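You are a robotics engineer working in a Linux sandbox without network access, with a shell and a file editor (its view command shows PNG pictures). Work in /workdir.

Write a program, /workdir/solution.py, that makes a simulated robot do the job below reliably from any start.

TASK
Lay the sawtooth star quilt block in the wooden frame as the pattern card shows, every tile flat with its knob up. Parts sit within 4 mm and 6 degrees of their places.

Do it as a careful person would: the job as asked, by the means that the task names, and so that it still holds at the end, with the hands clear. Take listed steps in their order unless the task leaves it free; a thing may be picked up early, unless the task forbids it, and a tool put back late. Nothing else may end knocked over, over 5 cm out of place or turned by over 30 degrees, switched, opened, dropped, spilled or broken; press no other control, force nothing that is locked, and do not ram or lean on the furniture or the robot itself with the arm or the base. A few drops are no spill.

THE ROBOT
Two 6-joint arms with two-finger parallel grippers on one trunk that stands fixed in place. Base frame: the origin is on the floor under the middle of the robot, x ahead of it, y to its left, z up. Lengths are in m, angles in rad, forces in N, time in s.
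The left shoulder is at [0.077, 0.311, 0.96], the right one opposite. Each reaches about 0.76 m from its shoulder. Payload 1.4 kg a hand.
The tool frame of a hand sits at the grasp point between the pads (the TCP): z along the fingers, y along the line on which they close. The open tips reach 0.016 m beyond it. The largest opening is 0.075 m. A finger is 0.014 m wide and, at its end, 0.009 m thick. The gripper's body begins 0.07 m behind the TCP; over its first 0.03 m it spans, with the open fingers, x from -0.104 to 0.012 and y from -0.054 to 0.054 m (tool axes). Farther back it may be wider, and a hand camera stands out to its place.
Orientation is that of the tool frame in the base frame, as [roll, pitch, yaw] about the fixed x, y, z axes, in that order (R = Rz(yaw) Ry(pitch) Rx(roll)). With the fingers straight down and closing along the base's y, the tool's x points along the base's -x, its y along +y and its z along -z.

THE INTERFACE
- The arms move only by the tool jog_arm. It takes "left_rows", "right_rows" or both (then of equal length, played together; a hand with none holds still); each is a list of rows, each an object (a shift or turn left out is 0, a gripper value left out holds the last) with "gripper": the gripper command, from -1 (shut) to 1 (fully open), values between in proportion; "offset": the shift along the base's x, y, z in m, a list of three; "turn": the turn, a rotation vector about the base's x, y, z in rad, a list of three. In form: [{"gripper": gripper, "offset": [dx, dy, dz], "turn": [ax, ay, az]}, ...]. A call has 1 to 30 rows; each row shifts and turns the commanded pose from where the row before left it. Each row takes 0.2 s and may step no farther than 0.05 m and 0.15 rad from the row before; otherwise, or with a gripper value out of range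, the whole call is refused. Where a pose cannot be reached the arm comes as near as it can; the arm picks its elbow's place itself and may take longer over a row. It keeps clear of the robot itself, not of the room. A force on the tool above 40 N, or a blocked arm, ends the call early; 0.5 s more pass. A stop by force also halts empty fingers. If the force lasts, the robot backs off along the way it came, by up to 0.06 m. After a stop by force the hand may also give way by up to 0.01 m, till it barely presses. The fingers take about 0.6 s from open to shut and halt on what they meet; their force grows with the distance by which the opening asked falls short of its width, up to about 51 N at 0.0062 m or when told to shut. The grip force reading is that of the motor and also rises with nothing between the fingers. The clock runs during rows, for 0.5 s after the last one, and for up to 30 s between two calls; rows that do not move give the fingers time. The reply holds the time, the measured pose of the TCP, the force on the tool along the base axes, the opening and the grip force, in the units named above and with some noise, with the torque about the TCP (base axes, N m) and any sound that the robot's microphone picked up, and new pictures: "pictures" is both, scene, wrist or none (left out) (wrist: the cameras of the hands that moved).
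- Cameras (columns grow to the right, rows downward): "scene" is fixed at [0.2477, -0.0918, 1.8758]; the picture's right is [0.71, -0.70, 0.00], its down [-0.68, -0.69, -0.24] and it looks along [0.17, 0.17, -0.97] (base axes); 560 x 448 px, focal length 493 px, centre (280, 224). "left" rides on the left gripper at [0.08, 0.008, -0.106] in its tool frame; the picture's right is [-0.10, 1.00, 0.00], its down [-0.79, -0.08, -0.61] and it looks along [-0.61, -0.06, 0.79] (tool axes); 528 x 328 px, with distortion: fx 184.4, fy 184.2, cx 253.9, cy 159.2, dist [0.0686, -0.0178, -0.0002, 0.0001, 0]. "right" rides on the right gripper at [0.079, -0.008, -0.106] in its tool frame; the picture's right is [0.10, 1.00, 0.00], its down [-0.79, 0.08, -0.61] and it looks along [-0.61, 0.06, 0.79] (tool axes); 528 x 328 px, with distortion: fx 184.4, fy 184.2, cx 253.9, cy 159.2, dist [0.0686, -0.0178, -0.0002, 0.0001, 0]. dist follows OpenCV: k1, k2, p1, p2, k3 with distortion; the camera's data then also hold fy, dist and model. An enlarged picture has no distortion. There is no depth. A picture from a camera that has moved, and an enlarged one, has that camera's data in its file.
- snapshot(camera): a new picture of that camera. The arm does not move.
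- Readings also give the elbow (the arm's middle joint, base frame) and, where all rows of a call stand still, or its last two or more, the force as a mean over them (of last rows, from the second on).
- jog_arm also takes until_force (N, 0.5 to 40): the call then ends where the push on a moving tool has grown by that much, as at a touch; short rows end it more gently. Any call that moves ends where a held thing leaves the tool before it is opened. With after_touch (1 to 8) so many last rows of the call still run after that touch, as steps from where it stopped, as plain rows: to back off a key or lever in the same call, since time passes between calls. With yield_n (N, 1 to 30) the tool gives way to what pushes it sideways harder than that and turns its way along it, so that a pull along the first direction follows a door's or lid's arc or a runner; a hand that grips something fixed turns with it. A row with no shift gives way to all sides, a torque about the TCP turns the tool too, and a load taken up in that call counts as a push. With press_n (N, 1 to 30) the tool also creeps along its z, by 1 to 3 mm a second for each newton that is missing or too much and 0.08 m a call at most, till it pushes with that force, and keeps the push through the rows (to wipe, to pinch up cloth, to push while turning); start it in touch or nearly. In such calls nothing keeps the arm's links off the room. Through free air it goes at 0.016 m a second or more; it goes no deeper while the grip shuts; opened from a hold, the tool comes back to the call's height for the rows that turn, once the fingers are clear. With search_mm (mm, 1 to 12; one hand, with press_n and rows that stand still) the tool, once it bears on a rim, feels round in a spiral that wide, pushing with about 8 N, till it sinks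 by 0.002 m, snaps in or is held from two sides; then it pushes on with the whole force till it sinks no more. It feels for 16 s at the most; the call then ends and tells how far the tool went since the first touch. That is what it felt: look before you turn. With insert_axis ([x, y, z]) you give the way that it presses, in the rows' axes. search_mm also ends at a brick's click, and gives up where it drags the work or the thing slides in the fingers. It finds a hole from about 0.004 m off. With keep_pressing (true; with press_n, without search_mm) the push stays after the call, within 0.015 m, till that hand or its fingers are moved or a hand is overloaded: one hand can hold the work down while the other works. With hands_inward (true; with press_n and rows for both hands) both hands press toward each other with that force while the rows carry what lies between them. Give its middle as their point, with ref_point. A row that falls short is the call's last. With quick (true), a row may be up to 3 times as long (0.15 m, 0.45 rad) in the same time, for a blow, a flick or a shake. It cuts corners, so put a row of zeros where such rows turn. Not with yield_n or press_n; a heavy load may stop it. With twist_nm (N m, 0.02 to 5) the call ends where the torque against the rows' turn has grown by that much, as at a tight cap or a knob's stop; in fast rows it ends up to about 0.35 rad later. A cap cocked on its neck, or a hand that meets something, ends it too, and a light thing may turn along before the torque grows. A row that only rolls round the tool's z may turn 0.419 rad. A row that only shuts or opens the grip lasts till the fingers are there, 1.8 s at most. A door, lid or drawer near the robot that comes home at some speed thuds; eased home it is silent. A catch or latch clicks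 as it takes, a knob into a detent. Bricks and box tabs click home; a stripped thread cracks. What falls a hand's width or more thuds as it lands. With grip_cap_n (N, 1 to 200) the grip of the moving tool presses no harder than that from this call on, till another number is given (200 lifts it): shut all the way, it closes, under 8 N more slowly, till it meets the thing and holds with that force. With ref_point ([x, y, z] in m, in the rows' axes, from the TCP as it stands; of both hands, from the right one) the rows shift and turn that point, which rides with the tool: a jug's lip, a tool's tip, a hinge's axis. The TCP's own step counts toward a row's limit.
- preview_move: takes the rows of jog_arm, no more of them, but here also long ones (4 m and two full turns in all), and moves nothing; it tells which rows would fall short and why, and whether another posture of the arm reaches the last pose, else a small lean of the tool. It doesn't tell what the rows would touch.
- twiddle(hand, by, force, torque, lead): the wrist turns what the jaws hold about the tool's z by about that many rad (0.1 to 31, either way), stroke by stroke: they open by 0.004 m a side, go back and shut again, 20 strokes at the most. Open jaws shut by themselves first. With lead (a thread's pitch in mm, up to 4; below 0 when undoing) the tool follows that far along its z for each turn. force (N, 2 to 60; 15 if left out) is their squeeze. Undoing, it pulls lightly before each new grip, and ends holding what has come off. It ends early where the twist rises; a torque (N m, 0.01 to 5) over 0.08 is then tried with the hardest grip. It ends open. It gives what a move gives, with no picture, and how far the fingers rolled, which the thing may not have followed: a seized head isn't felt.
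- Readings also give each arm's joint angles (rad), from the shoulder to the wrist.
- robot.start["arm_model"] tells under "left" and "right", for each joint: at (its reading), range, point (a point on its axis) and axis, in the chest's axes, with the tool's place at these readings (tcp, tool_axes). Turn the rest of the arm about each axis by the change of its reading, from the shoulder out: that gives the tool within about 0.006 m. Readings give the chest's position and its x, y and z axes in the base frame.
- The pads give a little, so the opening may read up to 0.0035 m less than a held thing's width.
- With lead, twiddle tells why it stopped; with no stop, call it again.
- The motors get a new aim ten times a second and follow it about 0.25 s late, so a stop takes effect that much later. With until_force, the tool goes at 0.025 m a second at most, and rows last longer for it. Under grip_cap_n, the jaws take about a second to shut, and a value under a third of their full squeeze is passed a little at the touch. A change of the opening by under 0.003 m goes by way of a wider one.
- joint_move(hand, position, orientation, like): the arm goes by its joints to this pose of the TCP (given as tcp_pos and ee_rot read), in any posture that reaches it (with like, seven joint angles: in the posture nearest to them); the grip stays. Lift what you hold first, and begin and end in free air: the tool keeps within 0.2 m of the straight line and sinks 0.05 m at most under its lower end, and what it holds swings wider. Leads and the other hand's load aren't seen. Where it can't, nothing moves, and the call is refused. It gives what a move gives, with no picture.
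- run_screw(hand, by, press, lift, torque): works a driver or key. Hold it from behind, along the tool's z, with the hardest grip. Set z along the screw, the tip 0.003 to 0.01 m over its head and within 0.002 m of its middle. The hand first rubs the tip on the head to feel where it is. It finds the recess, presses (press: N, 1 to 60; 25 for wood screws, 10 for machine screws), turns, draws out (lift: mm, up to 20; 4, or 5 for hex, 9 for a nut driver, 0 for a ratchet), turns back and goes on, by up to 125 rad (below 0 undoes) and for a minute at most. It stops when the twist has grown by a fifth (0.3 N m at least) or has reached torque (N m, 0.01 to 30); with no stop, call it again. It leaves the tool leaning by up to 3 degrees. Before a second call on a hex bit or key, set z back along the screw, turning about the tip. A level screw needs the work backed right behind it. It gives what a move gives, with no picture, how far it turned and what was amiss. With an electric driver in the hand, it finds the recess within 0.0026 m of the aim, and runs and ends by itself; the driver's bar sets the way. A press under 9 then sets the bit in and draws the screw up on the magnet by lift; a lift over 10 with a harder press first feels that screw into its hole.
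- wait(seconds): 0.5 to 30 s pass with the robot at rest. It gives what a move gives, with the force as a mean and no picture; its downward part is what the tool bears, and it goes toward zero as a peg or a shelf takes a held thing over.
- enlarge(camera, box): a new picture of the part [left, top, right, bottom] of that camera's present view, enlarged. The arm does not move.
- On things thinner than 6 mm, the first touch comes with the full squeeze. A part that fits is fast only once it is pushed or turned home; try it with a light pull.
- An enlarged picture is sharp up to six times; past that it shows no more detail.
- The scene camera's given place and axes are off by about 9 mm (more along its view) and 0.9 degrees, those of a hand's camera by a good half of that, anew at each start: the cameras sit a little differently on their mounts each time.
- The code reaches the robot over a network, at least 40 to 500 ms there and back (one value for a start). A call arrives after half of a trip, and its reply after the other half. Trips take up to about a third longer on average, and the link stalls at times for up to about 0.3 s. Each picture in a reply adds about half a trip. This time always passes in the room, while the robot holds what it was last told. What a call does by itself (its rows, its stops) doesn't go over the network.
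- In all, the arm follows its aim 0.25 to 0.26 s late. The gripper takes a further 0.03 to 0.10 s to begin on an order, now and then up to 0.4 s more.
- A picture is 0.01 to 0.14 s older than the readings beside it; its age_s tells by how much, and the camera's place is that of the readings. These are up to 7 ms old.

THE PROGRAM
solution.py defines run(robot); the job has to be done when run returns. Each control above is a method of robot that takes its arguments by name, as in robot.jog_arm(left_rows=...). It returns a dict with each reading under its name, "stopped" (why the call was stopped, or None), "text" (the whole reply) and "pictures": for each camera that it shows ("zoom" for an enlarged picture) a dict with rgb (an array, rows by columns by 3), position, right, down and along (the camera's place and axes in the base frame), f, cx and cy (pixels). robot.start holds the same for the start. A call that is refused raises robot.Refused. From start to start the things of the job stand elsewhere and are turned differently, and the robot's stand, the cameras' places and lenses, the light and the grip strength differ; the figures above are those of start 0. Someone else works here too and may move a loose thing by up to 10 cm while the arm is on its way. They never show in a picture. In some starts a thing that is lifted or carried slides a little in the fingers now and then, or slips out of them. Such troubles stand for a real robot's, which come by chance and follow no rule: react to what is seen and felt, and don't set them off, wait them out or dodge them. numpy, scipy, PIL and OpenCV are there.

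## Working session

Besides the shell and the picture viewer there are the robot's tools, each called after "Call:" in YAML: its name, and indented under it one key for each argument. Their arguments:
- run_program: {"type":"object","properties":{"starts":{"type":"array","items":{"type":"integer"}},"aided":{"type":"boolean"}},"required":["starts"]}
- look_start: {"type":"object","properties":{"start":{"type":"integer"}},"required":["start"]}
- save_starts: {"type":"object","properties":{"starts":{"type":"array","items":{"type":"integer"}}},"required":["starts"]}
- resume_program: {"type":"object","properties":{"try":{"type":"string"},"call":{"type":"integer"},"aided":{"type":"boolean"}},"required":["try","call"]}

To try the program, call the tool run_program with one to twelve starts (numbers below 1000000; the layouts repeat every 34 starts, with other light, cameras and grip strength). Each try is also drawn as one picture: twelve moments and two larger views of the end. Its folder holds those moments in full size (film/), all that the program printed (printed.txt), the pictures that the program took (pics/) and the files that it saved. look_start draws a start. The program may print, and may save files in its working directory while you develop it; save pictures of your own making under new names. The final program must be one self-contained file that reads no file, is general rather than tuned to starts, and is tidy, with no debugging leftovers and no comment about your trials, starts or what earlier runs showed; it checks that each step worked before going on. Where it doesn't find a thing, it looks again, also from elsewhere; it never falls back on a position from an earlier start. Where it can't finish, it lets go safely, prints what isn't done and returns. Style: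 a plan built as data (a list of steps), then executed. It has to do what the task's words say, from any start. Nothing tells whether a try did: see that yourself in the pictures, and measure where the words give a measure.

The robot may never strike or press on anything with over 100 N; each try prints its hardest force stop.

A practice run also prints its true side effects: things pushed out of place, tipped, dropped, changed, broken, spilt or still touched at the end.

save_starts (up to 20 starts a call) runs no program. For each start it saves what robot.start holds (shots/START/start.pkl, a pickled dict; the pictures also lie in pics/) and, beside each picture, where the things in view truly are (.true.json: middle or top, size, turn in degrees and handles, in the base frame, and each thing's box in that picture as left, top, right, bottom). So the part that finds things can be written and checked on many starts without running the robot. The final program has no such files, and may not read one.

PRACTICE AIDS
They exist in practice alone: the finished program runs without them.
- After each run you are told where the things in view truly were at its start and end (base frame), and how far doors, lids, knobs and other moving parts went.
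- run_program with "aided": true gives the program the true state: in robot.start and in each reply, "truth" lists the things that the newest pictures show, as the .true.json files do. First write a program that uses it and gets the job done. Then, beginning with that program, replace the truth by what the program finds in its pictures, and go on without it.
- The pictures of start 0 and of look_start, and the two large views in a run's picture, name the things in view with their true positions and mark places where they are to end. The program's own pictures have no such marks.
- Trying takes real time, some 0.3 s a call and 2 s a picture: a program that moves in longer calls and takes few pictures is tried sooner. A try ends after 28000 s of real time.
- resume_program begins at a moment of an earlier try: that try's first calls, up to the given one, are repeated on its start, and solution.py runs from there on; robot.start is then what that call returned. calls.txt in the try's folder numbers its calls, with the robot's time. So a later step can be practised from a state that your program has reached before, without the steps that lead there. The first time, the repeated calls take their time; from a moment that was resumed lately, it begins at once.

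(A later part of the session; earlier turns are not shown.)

Call:
run_program:
  starts: [5,2,0,7,3]

```text
start 5: the program ran to its end; ended at 13 s after 26 calls; force stops 0; side effects: none; picture: runs/013_start5/film.png
truly, at the start (base frame, m): quilt block frame middle [0.37, -0.09, 0.755], turned -90.0 degrees; square tile middle [0.274, 0.122, 0.76], turned 127.0 degrees; square tile middle [0.542, -0.157, 0.76], turned 111.0 degrees; square tile middle [0.602, 0.052, 0.752], turned -19.0 degrees; square tile middle [0.249, -0.38, 0.76], turned 135.0 degrees; large triangle tile middle [0.552, -0.077, 0.76], turned 153.0 degrees; large triangle tile middle [0.387, -0.267, 0.76], turned -21.0 degrees; large triangle tile middle [0.53, 0.271, 0.757], turned 87.0 degrees; large triangle tile middle [0.501, -0.365, 0.76], turned 94.0 degrees; small triangle tile middle [0.276, 0.335, 0.752], turned -144.0 degrees; small triangle tile middle [0.615, -0.345, 0.752], turned 3.0 degrees; small triangle tile middle [0.274, 0.244, 0.76], turned -146.0 degrees; small triangle tile middle [0.634, -0.428, 0.752], turned 38.0 degrees; small triangle tile middle [0.434, -0.413, 0.76], turned 174.0 degrees; small triangle tile middle [0.362, 0.08, 0.76], turned 160.0 degrees; small triangle tile middle [0.32, -0.47, 0.752], turned -90.0 degrees
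truly, at the end (base frame, m): quilt block frame middle [0.37, -0.09, 0.755], turned -90.0 degrees; square tile middle [0.274, 0.122, 0.76], turned 127.0 degrees; square tile middle [0.542, -0.157, 0.76], turned 111.0 degrees; square tile middle [0.602, 0.052, 0.752], turned -19.0 degrees; square tile middle [0.249, -0.38, 0.76], turned 135.0 degrees; large triangle tile middle [0.552, -0.077, 0.76], turned 153.0 degrees; large triangle tile middle [0.387, -0.267, 0.76], turned -21.0 degrees; large triangle tile middle [0.53, 0.271, 0.757], turned 87.0 degrees; large triangle tile middle [0.501, -0.365, 0.76], turned 94.0 degrees; small triangle tile middle [0.276, 0.335, 0.752], turned -144.0 degrees; small triangle tile middle [0.615, -0.345, 0.752], turned 3.0 degrees; small triangle tile middle [0.274, 0.244, 0.76], turned -146.0 degrees; small triangle tile middle [0.634, -0.428, 0.752], turned 38.0 degrees; small triangle tile middle [0.434, -0.413, 0.76], turned 174.0 degrees; small triangle tile middle [0.362, 0.08, 0.76], turned 160.0 degrees; small triangle tile middle [0.32, -0.47, 0.752], turned -90.0 degrees

start 2: the program ran to its end; ended at 147 s after 71 calls; force stops 0; side effects: none; picture: runs/013_start2/film.png
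truly, at the start (base frame, m): quilt block frame middle [0.37, -0.09, 0.755], turned -90.0 degrees; square tile middle [0.254, 0.072, 0.76], turned 142.0 degrees; square tile middle [0.599, -0.185, 0.752], turned 149.0 degrees; square tile middle [0.343, 0.154, 0.76], turned 62.0 degrees; square tile middle [0.565, -0.054, 0.757], turned -18.0 degrees; large triangle tile middle [0.384, 0.281, 0.754], turned 30.0 degrees; large triangle tile middle [0.239, -0.348, 0.76], turned 78.0 degrees; large triangle tile middle [0.455, 0.087, 0.76], turned -57.0 degrees; large triangle tile middle [0.506, -0.44, 0.758], turned 10.0 degrees; small triangle tile middle [0.234, 0.262, 0.757], turned -176.0 degrees; small triangle tile middle [0.396, -0.272, 0.76], turned 147.0 degrees; small triangle tile middle [0.61, 0.064, 0.752], turned 78.0 degrees; small triangle tile middle [0.488, -0.299, 0.76], turned 177.0 degrees; small triangle tile middle [0.264, -0.248, 0.76], turned -80.0 degrees; small triangle tile middle [0.574, 0.228, 0.75], turned 110.0 degrees; small triangle tile middle [0.415, -0.377, 0.76], turned -70.0 degrees
truly, at the end (base frame, m): quilt block frame middle [0.37, -0.09, 0.755], turned -90.0 degrees; square tile middle [0.254, 0.072, 0.76], turned 142.0 degrees; square tile middle [0.599, -0.185, 0.752], turned 149.0 degrees; square tile middle [0.343, 0.154, 0.76], turned 62.0 degrees; square tile middle [0.565, -0.054, 0.757], turned -18.0 degrees; large triangle tile middle [0.384, 0.281, 0.754], turned 30.0 degrees; large triangle tile middle [0.239, -0.348, 0.76], turned 78.0 degrees; large triangle tile middle [0.455, 0.087, 0.76], turned -57.0 degrees; large triangle tile middle [0.506, -0.44, 0.758], turned 10.0 degrees; small triangle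 tile middle [0.234, 0.262, 0.757], turned -176.0 degrees; small triangle tile middle [0.61, 0.064, 0.752], turned 78.0 degrees; small triangle tile middle [0.488, -0.299, 0.76], turned 177.0 degrees; small triangle tile middle [0.574, 0.228, 0.75], turned 110.0 degrees; small triangle tile middle [0.415, -0.377, 0.76], turned -70.0 degrees; small triangle tile middle [0.228, 0.183, 0.76], turned -15.0 degrees; pattern card middle [0.758, -0.091, 0.873], turned -90.0 degrees

start 0: the program ran to its end; ended at 271 s after 167 calls; force stops 0; side effects: none; picture: runs/013_start0/film.png
truly, at the start (base frame, m): quilt block frame middle [0.42, 0.06, 0.755], turned -90.0 degrees; square tile middle [0.402, 0.397, 0.76], turned 10.0 degrees; square tile middle [0.395, -0.123, 0.76], turned -106.0 degrees; square tile middle [0.652, 0.231, 0.752], turned 115.0 degrees; square tile middle [0.678, -0.104, 0.752], turned -46.0 degrees; large triangle tile middle [0.588, 0.434, 0.754], turned -72.0 degrees; large triangle tile middle [0.315, -0.288, 0.759], turned -79.0 degrees; large triangle tile middle [0.532, 0.246, 0.76], turned -107.0 degrees; large triangle tile middle [0.567, -0.236, 0.76], turned -93.0 degrees; small triangle tile middle [0.309, 0.403, 0.76], turned -18.0 degrees; small triangle tile middle [0.643, -0.014, 0.752], turned 152.0 degrees; small triangle tile middle [0.406, 0.311, 0.76], turned 2.0 degrees; small triangle tile middle [0.496, -0.199, 0.76], turned -58.0 degrees; small triangle tile middle [0.485, -0.108, 0.76], turned -175.0 degrees; small triangle tile middle [0.647, 0.337, 0.752], turned -71.0 degrees; small triangle tile middle [0.44, -0.327, 0.752], turned -37.0 degrees
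truly, at the end (base frame, m): quilt block frame middle [0.42, 0.06, 0.755], turned -90.0 degrees; square tile middle [0.399, 0.404, 0.759], turned 10.0 degrees; square tile middle [0.395, -0.123, 0.76], turned -106.0 degrees; square tile middle [0.652, 0.231, 0.752], turned 115.0 degrees; square tile middle [0.678, -0.104, 0.752], turned -46.0 degrees; large triangle tile middle [0.588, 0.435, 0.754], turned -72.0 degrees; large triangle tile middle [0.315, -0.288, 0.759], turned -79.0 degrees; large triangle tile middle [0.529, 0.252, 0.76], turned -107.0 degrees; large triangle tile middle [0.567, -0.236, 0.76], turned -93.0 degrees; small triangle tile middle [0.309, 0.403, 0.76], turned -18.0 degrees; small triangle tile middle [0.643, -0.014, 0.752], turned 152.0 degrees; small triangle tile middle [0.404, 0.315, 0.76], turned 2.0 degrees; small triangle tile middle [0.496, -0.199, 0.76], turned -58.0 degrees; small triangle tile middle [0.485, -0.108, 0.76], turned -175.0 degrees; small triangle tile middle [0.647, 0.337, 0.752], turned -71.0 degrees; small triangle tile middle [0.437, -0.328, 0.752], turned -36.0 degrees

start 7: the program ran to its end; ended at 345 s after 182 calls; force stops 0; side effects: none; picture: runs/013_start7/film.png
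truly, at the start (base frame, m): quilt block frame middle [0.42, -0.04, 0.755], turned -90.0 degrees; square tile middle [0.298, 0.119, 0.76], turned -116.0 degrees; square tile middle [0.446, -0.286, 0.76], turned -83.0 degrees; square tile middle [0.364, 0.327, 0.756], turned 48.0 degrees; square tile middle [0.652, -0.209, 0.752], turned -128.0 degrees; large triangle tile middle [0.506, 0.236, 0.76], turned 175.0 degrees; large triangle tile middle [0.354, -0.309, 0.76], turned 26.0 degrees; large triangle tile middle [0.524, 0.333, 0.754], turned -104.0 degrees; large triangle tile middle [0.598, -0.373, 0.76], turned -40.0 degrees; small triangle tile middle [0.287, 0.234, 0.76], turned 145.0 degrees; small triangle tile middle [0.342, -0.225, 0.76], turned -101.0 degrees; small triangle tile middle [0.278, 0.314, 0.758], turned 65.0 degrees; small triangle tile middle [0.485, -0.408, 0.752], turned 151.0 degrees; small triangle tile middle [0.27, -0.221, 0.76], turned -53.0 degrees; small triangle tile middle [0.412, 0.13, 0.76], turned 160.0 degrees; small triangle tile middle [0.413, -0.197, 0.76], turned -31.0 degrees
truly, at the end (base frame, m): quilt block frame middle [0.42, -0.04, 0.755], turned -90.0 degrees; square tile middle [0.298, 0.119, 0.76], turned -116.0 degrees; square tile middle [0.448, -0.285, 0.76], turned -83.0 degrees; square tile middle [0.364, 0.328, 0.756], turned 49.0 degrees; square tile middle [0.652, -0.209, 0.752], turned -128.0 degrees; large triangle tile middle [0.506, 0.236, 0.76], turned 175.0 degrees; large triangle tile middle [0.354, -0.309, 0.76], turned 26.0 degrees; large triangle tile middle [0.523, 0.336, 0.754], turned -103.0 degrees; large triangle tile middle [0.598, -0.373, 0.76], turned -40.0 degrees; small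 triangle tile middle [0.287, 0.234, 0.76], turned 145.0 degrees; small triangle tile middle [0.339, -0.223, 0.76], turned -101.0 degrees; small triangle tile middle [0.277, 0.314, 0.758], turned 64.0 degrees; small triangle tile middle [0.485, -0.408, 0.752], turned 151.0 degrees; small triangle tile middle [0.27, -0.221, 0.76], turned -53.0 degrees; small triangle tile middle [0.412, 0.13, 0.76], turned 160.0 degrees; small triangle tile middle [0.419, -0.174, 0.76], turned -135.0 degrees

start 3: the program ran to its end; ended at 294 s after 177 calls; force stops 0; side effects: none; picture: runs/013_start3/film.png
truly, at the start (base frame, m): quilt block frame middle [0.42, 0.01, 0.755], turned -90.0 degrees; square tile middle [0.394, 0.272, 0.76], turned -165.0 degrees; square tile middle [0.461, -0.265, 0.76], turned -90.0 degrees; square tile middle [0.474, 0.374, 0.756], turned 69.0 degrees; square tile middle [0.662, -0.321, 0.752], turned 21.0 degrees; large triangle tile middle [0.605, 0.082, 0.759], turned -178.0 degrees; large triangle tile middle [0.257, -0.213, 0.755], turned 132.0 degrees; large triangle tile middle [0.64, 0.201, 0.752], turned 110.0 degrees; large triangle tile middle [0.551, -0.265, 0.76], turned 94.0 degrees; small triangle tile middle [0.364, 0.38, 0.752], turned 65.0 degrees; small triangle tile middle [0.394, -0.202, 0.76], turned -17.0 degrees; small triangle tile middle [0.297, 0.32, 0.76], turned 96.0 degrees; small triangle tile middle [0.481, -0.345, 0.755], turned -21.0 degrees; small triangle tile middle [0.525, -0.171, 0.76], turned 112.0 degrees; small triangle tile middle [0.568, 0.376, 0.752], turned 175.0 degrees; small triangle tile middle [0.651, -0.191, 0.752], turned 126.0 degrees
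truly, at the end (base frame, m): quilt block frame middle [0.42, 0.01, 0.755], turned -90.0 degrees; square tile middle [0.394, 0.272, 0.76], turned -165.0 degrees; square tile middle [0.461, -0.265, 0.76], turned -90.0 degrees; square tile middle [0.474, 0.374, 0.756], turned 69.0 degrees; square tile middle [0.662, -0.321, 0.752], turned 21.0 degrees; large triangle tile middle [0.605, 0.082, 0.759], turned -177.0 degrees; large triangle tile middle [0.257, -0.213, 0.755], turned 132.0 degrees; large triangle tile middle [0.64, 0.201, 0.752], turned 110.0 degrees; large triangle tile middle [0.562, -0.261, 0.76], turned 94.0 degrees; small triangle tile middle [0.364, 0.38, 0.752], turned 65.0 degrees; small triangle tile middle [0.4, -0.201, 0.76], turned -16.0 degrees; small triangle tile middle [0.297, 0.32, 0.76], turned 96.0 degrees; small triangle tile middle [0.481, -0.345, 0.755], turned -22.0 degrees; small triangle tile middle [0.531, -0.169, 0.76], turned 118.0 degrees; small triangle tile middle [0.568, 0.376, 0.752], turned 175.0 degrees; small triangle tile middle [0.651, -0.191, 0.752], turned 126.0 degrees
```

```bash
cd /workdir && ls && wc -l src/*.py && echo ---- && grep map runs/013_start5/dbg.txt | cut -c1-260 | head -60
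```

```text
L.py
R.py
__pycache__
ana1.py
ana2.py
ana3.py
build.py
debug.py
dev.py
ff_009_start0.pkl
ff_009_start3.pkl
ff_009_start5.pkl
ff_009_start7.pkl
ff_009_start9.pkl
ffits.pkl
geo1.py
geo2.py
kin0.py
mont.py
o1.txt
o2.txt
pics
quilt.py
rim.npy
runs
seg.py
shots
solution.py
src
src_ctx3
start0
t1.py
t10.py
t11.py
t12.py
t13.py
t14.py
t15.py
t16.py
t17.py
t18.py
t2.py
t20.py
t21.py
t22.py
t23.py
t24.py
t25.py
t26.py
t27.py
t28.py
t29.py
t3.py
t30.py
t3b.py
t4.py
t5.py
t6.py
t7.py
t8.py
t9.py
tfits.pkl
tips.pkl
truth.py
v
   81 src/a_geometry.py
  185 src/b_things.py
  290 src/c_vision.py
  343 src/d_arm.py
   92 src/e_routes.py
  478 src/f_job.py
    1 src/g_dev.py
 1470 total
----
   8.7 v-1 map 0.775 0 0.180 [0.   0.21 2.54 0.39 0.   0.  ] right hand would fall short: row 9, 10, 11, 12, 13, 14, 15, 16, 17, 18, 19, 20, 21, 22, 23, 24, 25, 26, 27, 28, 29 (row 9: the arm would meet the robot's body; short by 0
   8.7 v-1 map 0.775 0 0.240 [0.   0.38 2.28 0.48 0.   0.  ] right hand would fall short: row 13, 14, 15, 16, 17, 18, 19, 20, 21, 22, 23, 24, 25, 26, 27, 28, 29 (row 13: the arm would meet the robot's body; short by 0.015 m and 0.0
   8.7 v-1 map 0.775 0 0.300 [0.   0.55 2.   0.59 0.   0.  ] right hand would fall short: row 15, 16, 17, 18, 19, 20, 21, 22, 23, 24, 25, 26, 27, 28, 29 (row 15: the arm would meet the robot's body; short by 0.013 m and 0.035 rad; 
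   8.7 v-1 map 0.775 0 0.360 [0.   0.73 1.68 0.73 0.   0.  ] right hand would fall short: row 17, 18, 19, 20, 21, 22, 23, 24, 25, 26, 27, 28, 29 (row 17: the arm would meet the robot's body; short by 0.021 m and 0.07 rad; no clear 
   8.7 v-1 map 0.775 0 0.420 [0.   0.94 1.28 0.92 0.   0.  ] right hand would fall short: row 18, 19, 20, 21, 22, 23, 24, 25, 26, 27, 28, 29 (row 18: the arm would meet the robot's body; short by 0.022 m and 0.052 rad; no clear pos
   8.7 v-1 map 0.775 0 0.460 [0.   1.13 0.91 1.1  0.   0.  ] right hand would fall short: row 18, 19, 20, 21, 22, 23, 24, 25, 26, 27, 28, 29 (row 18: the arm would meet the robot's body; short by 0.01 m and 0.017 rad; no clear post
   8.7 v-1 map 0.775 20 0.360 [0.   0.48 2.12 0.19 0.   0.  ] right hand would fall short: row 16, 17, 18, 19, 20, 21, 22, 23, 24, 25, 26, 27, 28, 29 (row 16: the arm would meet the robot's body; short by 0.013 m and 0.035 rad; no c
   8.7 v-1 map 0.775 20 0.450 [0.   0.74 1.65 0.4  0.   0.  ] right hand would fall short: row 18, 19, 20, 21, 22, 23, 24, 25, 26, 27, 28, 29 (row 18: the arm would meet the robot's body; short by 0.022 m and 0.052 rad; no clear pos
   8.7 v-1 map 0.775 20 0.530 [0.   1.05 1.07 0.68 0.   0.  ] right hand would fall short: row 19, 20, 21, 22, 23, 24, 25, 26, 27, 28, 29 (row 19: the arm would meet the robot's body; short by 0.023 m and 0.035 rad; no clear posture
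   8.7 v-1 map 0.775 40 0.550 [0.   0.87 1.55 0.03 0.   0.  ] right hand would fall short: row 19, 20, 21, 22, 23, 24, 25, 26, 27, 28, 29 (row 19: the arm would meet the robot's body; short by 0.023 m and 0.035 rad; no clear posture
   8.7 v-1 map 0.775 40 0.620 [0.   1.15 0.99 0.3  0.   0.  ] right hand would fall short: row 20, 21, 22, 23, 24, 25, 26, 27, 28, 29 (row 20: the arm would meet the robot's body; short by 0.038 m and 0.052 rad; no clear posture rea
   8.7 v-1 map 0.900 0 0.180 [ 0.   -0.13  2.27  1.    0.    0.  ] right hand would fall short: row 27, 28, 29 (row 27: the arm would meet the robot's body; short by 0.008 m and 0.052 rad; no clear posture reaches the last pose from here
   8.7 v-1 map 0.900 0 0.240 [0.   0.1  2.05 1.   0.   0.  ] right hand would fall short: row 25, 26, 27, 28, 29 (row 25: the arm would meet the robot's body; short by 0.008 m and 0.035 rad; no clear posture reaches the last pose f
   8.7 v-1 map 0.900 0 0.300 [0.   0.32 1.78 1.05 0.   0.  ] right hand would fall short: row 25, 26, 27, 28, 29 (row 25: the arm would meet the robot's body; short by 0.009 m and 0.035 rad; no clear posture reaches the last pose f
   8.7 v-1 map 0.900 0 0.360 [0.   0.54 1.45 1.15 0.   0.  ] right hand would fall short: row 27, 28, 29 (row 27: the arm would meet the robot's body; short by 0.015 m and 0.035 rad; no clear posture reaches the last pose from here
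   8.7 v-1 map 0.900 0 0.420 [0.   0.81 1.   1.33 0.   0.  ] right hand would fall short: row 25, 26, 27, 28, 29 (row 25: the arm would meet the robot's body; short by 0.004 m and 0.017 rad; no clear posture reaches the last pose f
   8.7 v-1 map 0.900 0 0.460 [0.   1.22 0.24 1.69 0.   0.  ] right hand would fall short: row 1, 2, 3, 4, 5, 6, 7, 8, 9, 10, 11, 12, 13, 14, 15, 16, 17, 18, 19, 20, 21, 22, 23, 24, 25, 26, 27, 28, 29 (row 1: joint 4 at its end (1 i
   8.7 v-1 map 0.900 20 0.360 [0.   0.22 1.89 0.67 0.   0.  ] right hand would fall short: row 25, 26, 27, 28, 29 (row 25: the arm would meet the robot's body; short by 0.004 m and 0.017 rad; no clear posture reaches the last pose f
   8.7 v-1 map 0.900 20 0.450 [0.   0.56 1.42 0.81 0.   0.  ] right hand would fall short: row 27, 28, 29 (row 27: the arm would meet the robot's body; short by 0.02 m and 0.052 rad; no clear posture reaches the last pose from here;
   8.7 v-1 map 0.900 20 0.530 [0.   0.98 0.7  1.12 0.   0.  ] right hand would fall short: row 21, 22, 23, 24, 25, 26, 27, 28, 29 (row 21: the arm would meet the other arm; short by 0.021 m and 0.035 rad; no clear posture reaches th
   8.7 v-1 map 0.900 40 0.550 [0.   0.67 1.37 0.41 0.   0.  ] right hand would fall short: row 21, 22, 23, 24, 25, 26, 27, 28, 29 (row 21: the arm would meet the other arm; short by 0.02 m and 0.035 rad; no clear posture reaches the
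   8.7 v-1 map 0.900 40 0.620 [0.   1.04 0.7  0.71 0.   0.  ] right hand would fall short: row 21, 22, 23, 24, 25, 26, 27, 28, 29 (row 21: the arm would meet the other arm; short by 0.024 m and 0.035 rad; no clear posture reaches th
```

```bash
cd /workdir && grep -E "spot|down" runs/013_start2/dbg.txt | cut -c1-220 | head -50; for s in 0 7 3; do echo == $s; grep -E "plate|TROUBLE" runs/013_start$s/dbg.txt | cut -c1-220; done
```

```text
  57.8 v16 spot red 0.801 128 [232.55 185.28 748.19] 0.482 164.381
  57.8 v16 spot yellow 0.500 128 [237.68 246.34 750.92] 16.682 93.154
  57.8 v16 spot blue 0.821 164 [379.85 269.61 742.94] 10.657 29.279
  57.8 v17 spot green 0.656 140 [336.37 148.73 749.09] 0.995 61.678
  57.8 v18 spot green 0.728 160 [246.2   68.31 749.9 ] 0.233 51.171
  57.8 v19 spot blue 0.827 197 [444.2   77.85 749.04] 0.314 -57.856
  57.8 v20 spot yellow 0.698 114 [591.18  48.1  741.3 ] 0.750 -13.034
  74.1 v22 spot red 0.709 141 [553.99 223.49 747.78] 29.214 -65.117
  74.1 v23 spot green 0.735 152 [552.9  -63.11 749.11] 11.633 -18.828
  81.2 v25 spot green 0.838 153 [ 584.37 -198.14  744.64] 0.320 57.326
  81.2 v26 spot red 0.812 149 [ 408.3  -390.84  752.99] 0.310 109.175
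  81.2 v26 spot yellow 0.774 127 [ 382.43 -290.45  754.31] 1.946 54.552
  81.2 v26 spot yellow 0.744 128 [ 479.64 -318.87  752.65] 1.695 84.886
  92.7 v28 spot red 0.757 129 [ 260.71 -257.31  752.33] 1.259 98.896
  92.7 v28 spot blue 0.785 164 [ 226.92 -350.98  751.84] 0.329 76.875
 105.2 v30 spot yellow 0.201 122 [ 277.92 -641.29  750.29] 45.840 26.926
 105.2 v30 spot yellow 0.273 82 [ 342.81 -560.36  747.68] 47.744 -26.675
 105.2 v31 spot yellow 0.201 112 [ 258.98 -626.03  764.69] 48.846 -57.151
 105.2 v32 spot yellow 0.248 83 [ 341.69 -557.    758.96] 43.158 -29.341
 105.2 v32 spot yellow 0.234 123 [ 472.74 -567.28  751.31] 33.247 77.216
 105.2 v33 spot blue 0.715 158 [ 487.36 -449.23  749.84] 17.960 8.991
 121.8 v35 spot yellow 0.160 128 [ 453.68 -584.17  765.73] 27.587 96.465
 121.8 v35 spot [ 0.58 -0.26  0.8 ] 0.008 [ 0.44 -0.27  0.77]
 129.1 v35 down tcp z 45.113 lean 57.637 camera 10.692 lens 35.834 tip 31.480 [ 0.1  0.8 -0.4] 
 130.5 v35 down tcp z 41.683 lean 57.234 camera 8.325 lens 33.370 tip 27.979 [-1.  -0.2 -0.5] 
 132.0 v35 down tcp z 38.066 lean 56.837 camera 5.774 lens 30.713 tip 24.291 [ 0.2  0.7 -0.5] 
 133.4 v35 down tcp z 35.417 lean 56.483 camera 4.051 lens 28.908 tip 21.580 [-0.4 -0.5 -0.5] 
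 134.8 v35 down tcp z 33.374 lean 56.318 camera 2.473 lens 27.272 tip 19.508 [-0.2 -0.1 -0.6] 
 136.3 v35 down tcp z 31.207 lean 56.145 camera 0.754 lens 25.517 tip 17.311 [-0.7 -0.6 -0.6] 
 137.7 v35 down tcp z 30.811 lean 56.146 camera 0.356 lens 25.118 tip 16.915 [-0.6  0.1 -0.5] 
 139.2 v35 down tcp z 27.893 lean 55.687 camera -1.310 lens 23.316 tip 13.918 [ 0.4  0.  -1.1] 
 140.6 v35 down tcp z 25.354 lean 55.400 camera -3.094 lens 21.463 tip 11.329 [-0.7  0.3 -0.6] 
 142.1 v35 down tcp z 22.912 lean 55.115 camera -4.766 lens 19.711 tip 8.840 [-0.9  0.8 -0.1] 
 143.6 v35 down tcp z 22.314 lean 55.116 camera -5.365 lens 19.111 tip 8.242 [-0.1  0.   0.2] 
 145.0 v35 down tcp z 19.877 lean 54.828 camera -7.008 lens 17.377 tip 5.756 [-1.4 -1.1 -0.3] 
== 0
 136.4 v32 plate green 190 0.695 118 z 0.581 tilt [ 3.91 -2.17] lean 29.837
 136.4 v33 plate green 130 0.638 119 z 0.775 tilt [-0.57  3.14] lean 29.837
 139.2 v35 plate green 190 0.650 120 z 0.515 tilt [ 9.95 -5.4 ] lean 29.837
 139.2 v36 plate green 130 0.664 120 z 0.686 tilt [1.02 1.3 ] lean 29.837
 175.8 v44 plate red 190 0.663 122 z 0.410 tilt [0.16 2.93] lean 29.345
 175.8 v45 plate red 130 0.567 123 z 0.702 tilt [-3.67  3.59] lean 29.345
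 178.4 v47 plate red 190 0.683 122 z 0.539 tilt [-1.25  3.27] lean 29.434
 178.4 v48 plate red 130 0.543 124 z 0.646 tilt [-1.53  3.69] lean 29.434
 218.9 v56 plate yellow 190 0.738 110 z 0.390 tilt [-2.3  -2.03] lean 32.985
 218.9 v57 plate yellow 130 0.729 110 z 0.408 tilt [-3.01  0.2 ] lean 32.985
 221.7 v59 plate yellow 190 0.776 110 z 0.261 tilt [-0.16 -1.6 ] lean 33.109
 221.7 v60 plate yellow 130 0.763 110 z 0.401 tilt [-2.41 -0.39] lean 33.109
 254.6 v68 plate blue 190 0.682 159 z 1.086 tilt [ 1.27 -4.73] lean 30.233
 254.6 v69 plate blue 130 0.634 159 z 1.049 tilt [-1.16 -0.38] lean 30.233
 257.3 v71 plate blue 190 0.693 159 z 0.986 tilt [ 1.21 -4.29] lean 30.333
 257.3 v72 plate blue 130 0.642 159 z 1.029 tilt [-1.88  0.5 ] lean 30.333
== 7
 156.5 v35 plate green 190 0.779 112 z 0.418 tilt [  0.9  -15.02] lean 17.757
 156.5 v36 plate green 130 0.727 114 z 0.438 tilt [  2.65 -15.09] lean 17.757
 160.3 v38 plate green 190 0.764 112 z 0.453 tilt [  2.56 -15.73] lean 17.664
 160.3 v39 plate green 130 0.687 114 z 0.479 tilt [  6.82 -15.24] lean 17.664
 203.5 v47 plate red 190 0.519 123 z -0.077 tilt [-23.91 -20.98] lean 21.579
 203.5 v48 plate red 130 0.566 123 z 0.234 tilt [ 0.36 -3.09] lean 21.579
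 207.5 v50 plate red 190 0.438 125 z 0.028 tilt [-3.71 -8.28] lean 21.930
 207.5 v51 plate red 130 0.594 126 z 0.156 tilt [ 3.95 -0.04] lean 21.930
 263.2 v59 plate yellow 190 0.647 121 z 0.858 tilt [-25.94 -36.78] lean 15.937
 263.2 v60 plate yellow 130 0.585 122 z 1.100 tilt [-32.19 -41.12] lean 15.937
 267.2 v62 plate yellow 190 0.652 120 z 1.000 tilt [-23.44 -42.31] lean 15.914
 267.2 v63 plate yellow 130 0.574 121 z 1.097 tilt [-46.61 -46.  ] lean 15.914
 319.6 v71 plate blue 190 0.711 159 z 0.539 tilt [-8.07  9.27] lean 22.492
 319.6 v72 plate blue 130 0.731 159 z 0.644 tilt [-20.2  27. ] lean 22.492
 323.3 v74 plate blue 190 0.725 159 z 0.527 tilt [-10.01  13.62] lean 22.522
 323.3 v75 plate blue 130 0.733 160 z 0.647 tilt [-18.41  25.33] lean 22.522
== 3
 149.8 v34 plate green 190 0.693 117 z 0.487 tilt [11.09 -3.6 ] lean 17.131
 149.8 v35 plate green 130 0.632 119 z 0.578 tilt [12.69 -5.54] lean 17.131
 152.9 v37 plate green 190 0.674 119 z 0.515 tilt [11.01 -4.86] lean 17.145
 152.9 v38 plate green 130 0.638 119 z 0.683 tilt [12.78 -6.18] lean 17.145
 196.7 v46 plate red 190 0.668 113 z -0.125 tilt [ -8.92 -32.66] lean 20.843
 196.7 v47 plate red 130 0.651 113 z 0.163 tilt [ -7.99 -34.86] lean 20.843
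 199.8 v49 plate red 190 0.650 113 z -0.150 tilt [ -3.65 -11.13] lean 20.823
 199.8 v50 plate red 130 0.658 113 z 0.150 tilt [-12.01 -69.68] lean 20.823
 238.5 v58 plate yellow 190 0.743 116 z 0.615 tilt [ 2.64 -2.04] lean 18.109
 238.5 v59 plate yellow 130 0.755 117 z 0.741 tilt [2.1  0.35] lean 18.109
 241.5 v61 plate yellow 190 0.725 117 z 0.486 tilt [0.26 1.65] lean 18.111
 241.5 v62 plate yellow 130 0.754 117 z 0.703 tilt [ 1.76 -0.21] lean 18.111
 276.2 v70 plate blue 190 0.676 171 z 0.524 tilt [  5.51 -11.43] lean 17.727
 276.2 v71 plate blue 130 0.620 172 z 0.536 tilt [  2.42 -10.74] lean 17.727
 279.2 v73 plate blue 190 0.644 171 z 0.504 tilt [  4.04 -13.71] lean 17.726
 279.2 v74 plate blue 130 0.620 174 z 0.515 tilt [  4.53 -11.76] lean 17.726
```

```bash
cd /workdir && cat solution.py
```

```text
import sys,os; sys.path.insert(0,'/workdir')
from quilt import *
np.set_printoptions(precision=2,suppress=True,linewidth=200)
START=int(os.getcwd().split('start')[-1])
def notes(job): return ' | '.join(l for l in job.link.readings['text'].split('\n') if not l.startswith(('left_','right_','chest','time_s','right joints allow')))
def body_map(job,robot):
    arm=job.arms[1]
    for a in job.arms: job.working=a; job.park()
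    for z in(0.775,0.9):
        for lean,r in((0,0.18),(0,0.24),(0,0.3),(0,0.36),(0,0.42),(0,0.46),(20,0.36),(20,0.45),(20,0.53),(40,0.55),(40,0.62)):
            q=inverse('right',hand_pose(ROOTS['right']*[1,1,0]+(r,0,z),0,np.radians(lean)))
            qs=[arm.aim]+[q+np.eye(6)[0]*s for s in np.arange(0.2,1.9,0.06)]
            P=[forward('right',x) for x in qs]; rows=[{'turn':d[:3].tolist(),'offset':d[3:].tolist()} for d in map(difference,P[1:],P)]
            try: t=robot.preview_move(right_rows=rows)['text']
            except robot.Refused as e: t=str(e)
            dbg('map',z,lean,r,q,t.replace('\n',' | ')[:170])
def lean_test(job):
    arm=job.arms[1]; job.calibrate(arm); job.calibrate(job.arms[0]); job.read_card(); job.survey()
    F=job.frame; room=job.room()
    for lean in(58,):
        hands=np.array([hand_pose((x,y,F[2,3]+0.05),np.arctan2(y+0.3,x-0.06),np.radians(lean)) for x in np.arange(0.5,0.66,0.02) for y in np.arange(-0.32,-0.1,0.02)])
        sc=[min(room.clearance(apply(raised(h,0.0),np.vstack([CAMERA,TIPS]))*[1,1,0]+[0,0,F[2,3]+0.02]).min(),min(norm(apply(h,CAMERA.mean(0))[:2]-t.pose[:2,3])-0.05 for t in job.tiles)) -10*(job.calibration.joints('right',h)[2]<1.0) for h in hands]
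        h=hands[int(np.argmax(sc))]; dbg('spot',h[:3,3],max(sc),apply(h,CAMERA.mean(0)))
        job.go(arm,h,0.02)
        for k in range(16):
            arm.pulse(np.eye(6)[1]*0.005)
            H=arm.hand; dbg('down tcp z',1000*(H[2,3]-F[2,3]),'lean',np.degrees(np.pi-tilt_of(H)),'camera',1000*(apply(H,CAMERA)[:,2].min()-F[2,3]),'lens',1000*(apply(H,arm.mount[:3,3])[2]-F[2,3]),'tip',1000*(apply(H,(0.006,0,0.016))[2]-F[2,3]),np.array(job.link.readings['right_ft_force']),notes(job))
            if apply(H,(0.006,0,0.016))[2]-F[2,3]<0.006: break
        arm.slide(raised(arm.hand,0.05))
def plate_test(job):
    for a in job.arms: job.calibrate(a)
    job.read_card(); job.survey()
    for colour in('green','red','yellow','blue'):
      try:
        slot=Slot(KIND_OF[colour],flat_pose((0,0,FRAME_TOP)),np.zeros(3),colour)
        opts=[(job.room(t).cost(a,t.pose@GRASPS[:,4]).min(),a,t) for t in job.tiles if t.colour==colour for a in job.arms]
        _,arm,tile=min(opts,key=lambda o:o[0]); home=tile.pose.copy()
        routes=job.routes([slot])[0]
        for a in job.arms: routes.holding[a]=np.zeros_like(routes.holding[a])+np.where(np.arange(len(LEANS))==(5 if START%2 else 7),0,5)
        job.pick(arm,tile,routes)
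        poses=np.array([job.frame@flat_pose((0,0,FRAME_TOP),y) for y in HEADINGS]); pose=poses[job.room().cost(arm,poses@inv(arm.grip)).argmin()]
        job.go(arm,raised(pose,0.02)@inv(arm.grip)); arm.slide(raised(pose,0.004)@inv(arm.grip))
        arm.trim(arm.grip,raised(pose,0.0005),np.diag(1/np.array([0.1,0.1,0.2,0.01,0.01,0.001])),3)
        arm.set_width(OPENING); grip=arm.grip
        for k in range(2):
            view=arm.look((0.008,0,0.026),320); frame=job.sight_frame(arm,view,0.007)
            guess=view.hand@grip; guess[2,3]=frame[2,3]+FRAME_TOP
            for span in(190,130):
                v=arm.look(apply(inv(view.hand),apply(guess,UP*TILE_THICK)),span*(1.3 if colour=='blue' else 1)); v.camera=view.camera
                f=fit_tile(v,colour,guess,0.004,slack_of(.1,.1,.01,.01)); rel=inv(frame)@f.pose
                dbg('plate',colour,span,f.support,f.samples,'z',1000*(rel[2,3]-FRAME_TOP),'tilt',1000*rel[2,:2],'lean',np.degrees(np.pi-tilt_of(view.hand)))
            if k==0: arm.pulse(np.eye(6)[1]*-0.001)
        arm.set_width(0); arm.slide(raised(arm.hand,0.03)); job.sight_held(arm,arm.look(apply(arm.grip,UP*TILE_THICK),190))
        job.set_down(arm,flat_pose((*home[:2,3],max(home[2,3],job.frame[2,3]-0.004)),yaw_of(home)))
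      except Trouble as t: dbg('TROUBLE',t)
      save()
def run(robot):
    job=Job(robot)
    if START==5: body_map(job,robot)
    elif START==2: lean_test(job)
    else: plate_test(job)
    save()
```

```bash
cd /workdir && cat src/a_geometry.py src/b_things.py
```

```text
"""Lay the sawtooth star quilt block in its frame, as the pattern card shows.

The hand cameras do all the measuring: edge models of the frame and the tiles are fitted
to their pictures, so that hand, tile and frame are known relative to one another.
Poses are 4 x 4 matrices in the base frame; lengths are in m and angles in rad.
"""
from contextlib import suppress
from dataclasses import dataclass, field
from itertools import count

import cv2
import numpy as np
from scipy.linalg import block_diag
from scipy.optimize import linear_sum_assignment, minimize
from scipy.spatial.transform import Rotation

inv, norm = np.linalg.inv, np.linalg.norm
UP = np.array([0.0, 0.0, 1.0])


import sys; sys.path.insert(0, "/workdir"); from debug import dbg, record, save  #D


class Trouble(Exception):
    """A step did not work."""


# ---------------------------------------------------------------- poses

def make_pose(turn=(0, 0, 0), shift=(0, 0, 0)):
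    """The pose with this rotation vector and this position."""
    pose = np.eye(4)
    pose[:3, :3] = cv2.Rodrigues(np.array(turn, float))[0]
    pose[:3, 3] = shift
    return pose


def flat_pose(place, yaw=0.0):
    return make_pose((0, 0, yaw), place)


def apply(pose, points):
    return np.asarray(points) @ pose[:3, :3].T + pose[:3, 3]


def nudged(pose, step):
    """The pose turned about its own origin by step[:3] and shifted by step[3:]."""
    moved = make_pose(step[:3]) @ pose
    moved[:3, 3] = pose[:3, 3] + step[3:]
    return moved


def raised(pose, height):
    return make_pose(shift=(0, 0, height)) @ pose


def difference(pose, origin):
    """The step that nudges origin into pose."""
    turn = Rotation.from_matrix(pose[:3, :3] @ origin[:3, :3].T).as_rotvec()
    return np.r_[turn, pose[:3, 3] - origin[:3, 3]]


def yaw_of(pose):
    return np.arctan2(pose[1, 0] - pose[0, 1], pose[0, 0] + pose[1, 1])


def tilt_of(pose):
    return np.arccos(np.clip(pose[2, 2], -1, 1))


def apart(pose, other):
    """The level distance between two poses."""
    return norm(pose[:2, 3] - other[:2, 3])


def ring(number):
    """Level unit vectors all round."""
    angles = np.arange(number) * 2 * np.pi / number
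    return np.c_[np.cos(angles), np.sin(angles), np.zeros(number)]


# ---------------------------------------------------------------- the things

# The frame's origin is the middle of its underside; a tile's is under its knob.
FRAME_OUTER, FRAME_INNER, PLATE_HALF = 0.108, 0.091, 0.0445
FLOOR_TOP, FRAME_TOP = 0.006, 0.015
PETAL_TIP, PETAL_WAIST, PETAL_HALF, DISC_RADIUS = 0.04115, 0.0265, 0.005, 0.0169
TILE_THICK, KNOB_TOP, KNOB_RADIUS = 0.009, 0.024, 0.00595
ROUNDING, KNOB_ROUNDING = 0.0008, 0.0016
OUTLINES = {
    "square": np.array([[-1, -1], [1, -1], [1, 1], [-1, 1]]) * 0.022,
    "small": (np.array([[0, 0], [1, 0], [0, 1]]) - (1 - 0.5 ** 0.5)) * 0.0433,
    "large": (np.array([[-1, 0], [1, 0], [0, 1]]) - [0, 2 ** 0.5 - 1]) * 0.0438,
}
KIND_OF = {"green": "square", "red": "small", "yellow": "small", "blue": "large"}


CARD_BLOCK = 0.208      # the width of the block's picture on the card
CHANNEL = (PLATE_HALF + FRAME_INNER) / 2


@dataclass(eq=False)
class Tile:
    """A loose tile."""
    colour: str
    pose: np.ndarray

    @property
    def kind(self):
        return KIND_OF[self.colour]


@dataclass(eq=False)
class Slot:
    """A place in the block. All poses are in the frame's axes."""
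    kind: str
    pose: np.ndarray
    snug: np.ndarray            # the shift from there that leaves the next tiles most room
    colour: str = None
    laid: np.ndarray = None     # the pose of the tile that lies there

    def turns(self):
        """The poses in which a tile fits."""
        number = 4 if self.kind == "square" else 1
        return [self.pose @ flat_pose((0, 0, 0), quarter * np.pi / 2) for quarter in range(number)]


def block_slots():
    """The sixteen slots, in the order of laying: corners, star points, large triangles."""
    inset = -OUTLINES["small"][0, 0] + 0.0012
    point = np.array([PLATE_HALF + inset, CHANNEL - OUTLINES["square"][2, 0] - inset + 0.0004])
    large = FRAME_INNER + OUTLINES["large"][0, 1] - 0.0015
    far_side = [("square", (CHANNEL, CHANNEL), 0, (0.001, 0.001)),
                ("small", point, -90, (-0.001, 0.0015)),
                ("small", point * [1, -1], 0, (-0.001, -0.0015)),
                ("large", (large, 0), 90, (0, 0))]
    sides = [flat_pose((0, 0, 0), quarter * np.pi / 2) for quarter in range(4)]
    return [Slot(kind, side @ flat_pose((*place, FLOOR_TOP), np.radians(yaw)), apply(side, (*snug, 0)))
            for kind, place, yaw, snug in far_side for side in sides]


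def square_outline(half, middle=(0, 0, 0)):
    return np.sign(OUTLINES["square"]) * half + np.asarray(middle)[:2]


def outline_at(kind, pose):
    return apply(pose, tile_body(kind)[:len(OUTLINES[kind])])[:, :2]


def gap(outline, other):
    """How far two convex outlines are apart; below zero, how far they overlap."""
    widest = -np.inf
    for first, second in ((outline, other), (other, outline)):
        sides = np.roll(first, -1, 0) - first
        outs = sides[:, ::-1] * [1, -1] / norm(sides, axis=1)[:, None]
        widest = max(widest, ((second[None] - first[:, None]) * outs[:, None]).sum(2).min(1).max())
    return widest


def prism(outline, bottom, top):
    return np.vstack([np.c_[outline, np.full(len(outline), z)] for z in (bottom, top)])


def tile_body(kind):
    return prism(OUTLINES[kind], 0, TILE_THICK)


def knob_body():
    return prism(ring(16)[:, :2] * KNOB_RADIUS, TILE_THICK, KNOB_TOP)


# What a picture shows across an edge, going outward: any step, the first step after a plain face,
# a darkening, the end of a colour, or the same but good for a rough fit only.
STEP, FACE_ENDS, DARKER, COLOUR_ENDS, ROUGH = range(5)


def edge(start, end, outward, number, mark):
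    """Samples of a straight edge, one a row: point, tangent, outward direction and mark."""
    start, end = np.asarray(start, float), np.asarray(end, float)
    points = start + (end - start) * ((np.arange(number) + 1) / (number + 1))[:, None]
    return np.c_[points, np.tile(np.r_[end - start, outward, mark], (number, 1))]


def rounded(rows, first, second, eye, radius=ROUNDING):
    """Move the samples of an edge between two faces to where eye sees it, since it is rounded."""
    axis = rows[:, :3] - radius * (first + second) / (1 + first @ second)
    rays = eye - axis
    outline = (rays @ first > 0) != (rays @ second > 0)
    normals = np.where(outline[:, None], np.cross(rows[:, 3:6], rays), first + second)
    normals *= (np.sign(normals @ (first + second)) / norm(normals, axis=1))[:, None]
    return np.c_[axis + radius * normals, rows[:, 3:]]


def circle(radius, height, number, mark):
    """Samples of a level circle, seen from outside: its middle is outward."""
    outs = ring(number)
    return np.c_[outs * radius + UP * height, np.cross(UP, outs), -outs, np.full(number, mark)]


def frame_edges(eye):
    """The frame's edges that can be seen from eye; its colour is "pale"."""
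    rows = [circle(DISC_RADIUS, FRAME_TOP, 24, STEP)]
    for out in ring(4):
        def side(half, z, outward, number, mark):
            middle, along = out * half + UP * z, np.cross(UP, out) * half
            return edge(middle - along, middle + along, outward, number, mark)

        rows.append(side(PLATE_HALF, FRAME_TOP, out, 24, COLOUR_ENDS))
        for half, wall in ((FRAME_INNER, -out), (FRAME_OUTER, out)):
            wall_seen = (eye - half * out) @ wall > 0
            rows += [rounded(side(half, FRAME_TOP, wall, 36, FACE_ENDS), wall, UP, eye),
                     side(half, FLOOR_TOP if wall_seen else FRAME_TOP, -wall, 36, ROUGH)]
    return np.vstack([*rows, PETALS])


PETALS = np.vstack([edge(out * PETAL_WAIST + across * PETAL_HALF + UP * FRAME_TOP,
                         out * PETAL_TIP + UP * FRAME_TOP, -across, 3, COLOUR_ENDS)
                    for out in ring(16) for across in (np.cross(UP, out), np.cross(out, UP))])


def tile_edges(kind, eye, sunk=False):
    """A tile's edges that can be seen from eye.

    Of a tile that is sunk in the frame only the top and the knob count; its sides are in shadow."""
    corners = np.c_[OUTLINES[kind], np.zeros(len(OUTLINES[kind]))]
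    sides = np.roll(corners, -1, 0) - corners
    outs = np.cross(sides, UP) / norm(sides, axis=1)[:, None]
    facing = ((eye - corners) * outs).sum(1) / norm(eye)
    top, rows = UP * TILE_THICK, []
    for i, (corner, side, out) in enumerate(zip(corners, sides, outs)):
        number, seen = round(norm(side) / 0.0022), facing[i] > 0
        if sunk or not 0 < facing[i] < 0.12:
            mark = (DARKER if sunk else STEP) if seen else COLOUR_ENDS
            rows.append(rounded(edge(corner + top, corner + side + top, out, number, mark), out, UP, eye))
        if seen and not sunk:
            rows.append(rounded(edge(corner, corner + side, -UP, number, COLOUR_ENDS), out, -UP, eye))
        if seen != (facing[i - 1] > 0) and not sunk:
            upright = edge(corner, corner + top, -side if seen else sides[i - 1], 3, COLOUR_ENDS)
            rows.append(rounded(upright, out, outs[i - 1], eye))
    rows = np.vstack(rows)
    knob = knob_edges(eye)
    behind = knob[:, :3] + (knob[:, :3] - eye) * ((knob[:, 2:3] - TILE_THICK) / (eye[2] - knob[:, 2:3]))
    knob[(((behind[:, None] - corners) * outs).sum(2) < -0.001).all(1), 9] = COLOUR_ENDS
    return np.vstack([rows[~behind_knob(rows[:, :3], eye)], knob])


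def knob_edges(eye):
    """The outline of a tile's knob as seen from eye."""
    toward = np.r_[eye[:2], 0] / norm(eye[:2])
    foot, head = circle(KNOB_RADIUS, TILE_THICK, 20, STEP), circle(KNOB_RADIUS, KNOB_TOP, 20, STEP)
    rows = [foot[foot[:, :3] @ toward > 0]]
    rows += [rounded(row[None], -row[6:9], UP, eye, KNOB_ROUNDING) for row in head[head[:, :3] @ toward < 0]]
    for across in (np.cross(UP, toward), np.cross(toward, UP)):
        line = across * KNOB_RADIUS + UP * [[TILE_THICK], [KNOB_TOP - KNOB_ROUNDING]]
        rows.append(edge(*line, -across, 7, STEP))
    return np.vstack(rows)


def behind_knob(points, eye):
    """Which points of a tile its own knob hides from eye."""
    rays = eye - points
    nearest = -(points[:, :2] * rays[:, :2]).sum(1) / (rays[:, :2] ** 2).sum(1)
    spots = points + rays * np.clip(nearest, 0, (KNOB_TOP - points[:, 2]) / rays[:, 2])[:, None]
    return norm(spots[:, :2], axis=1) < KNOB_RADIUS + 0.001
```

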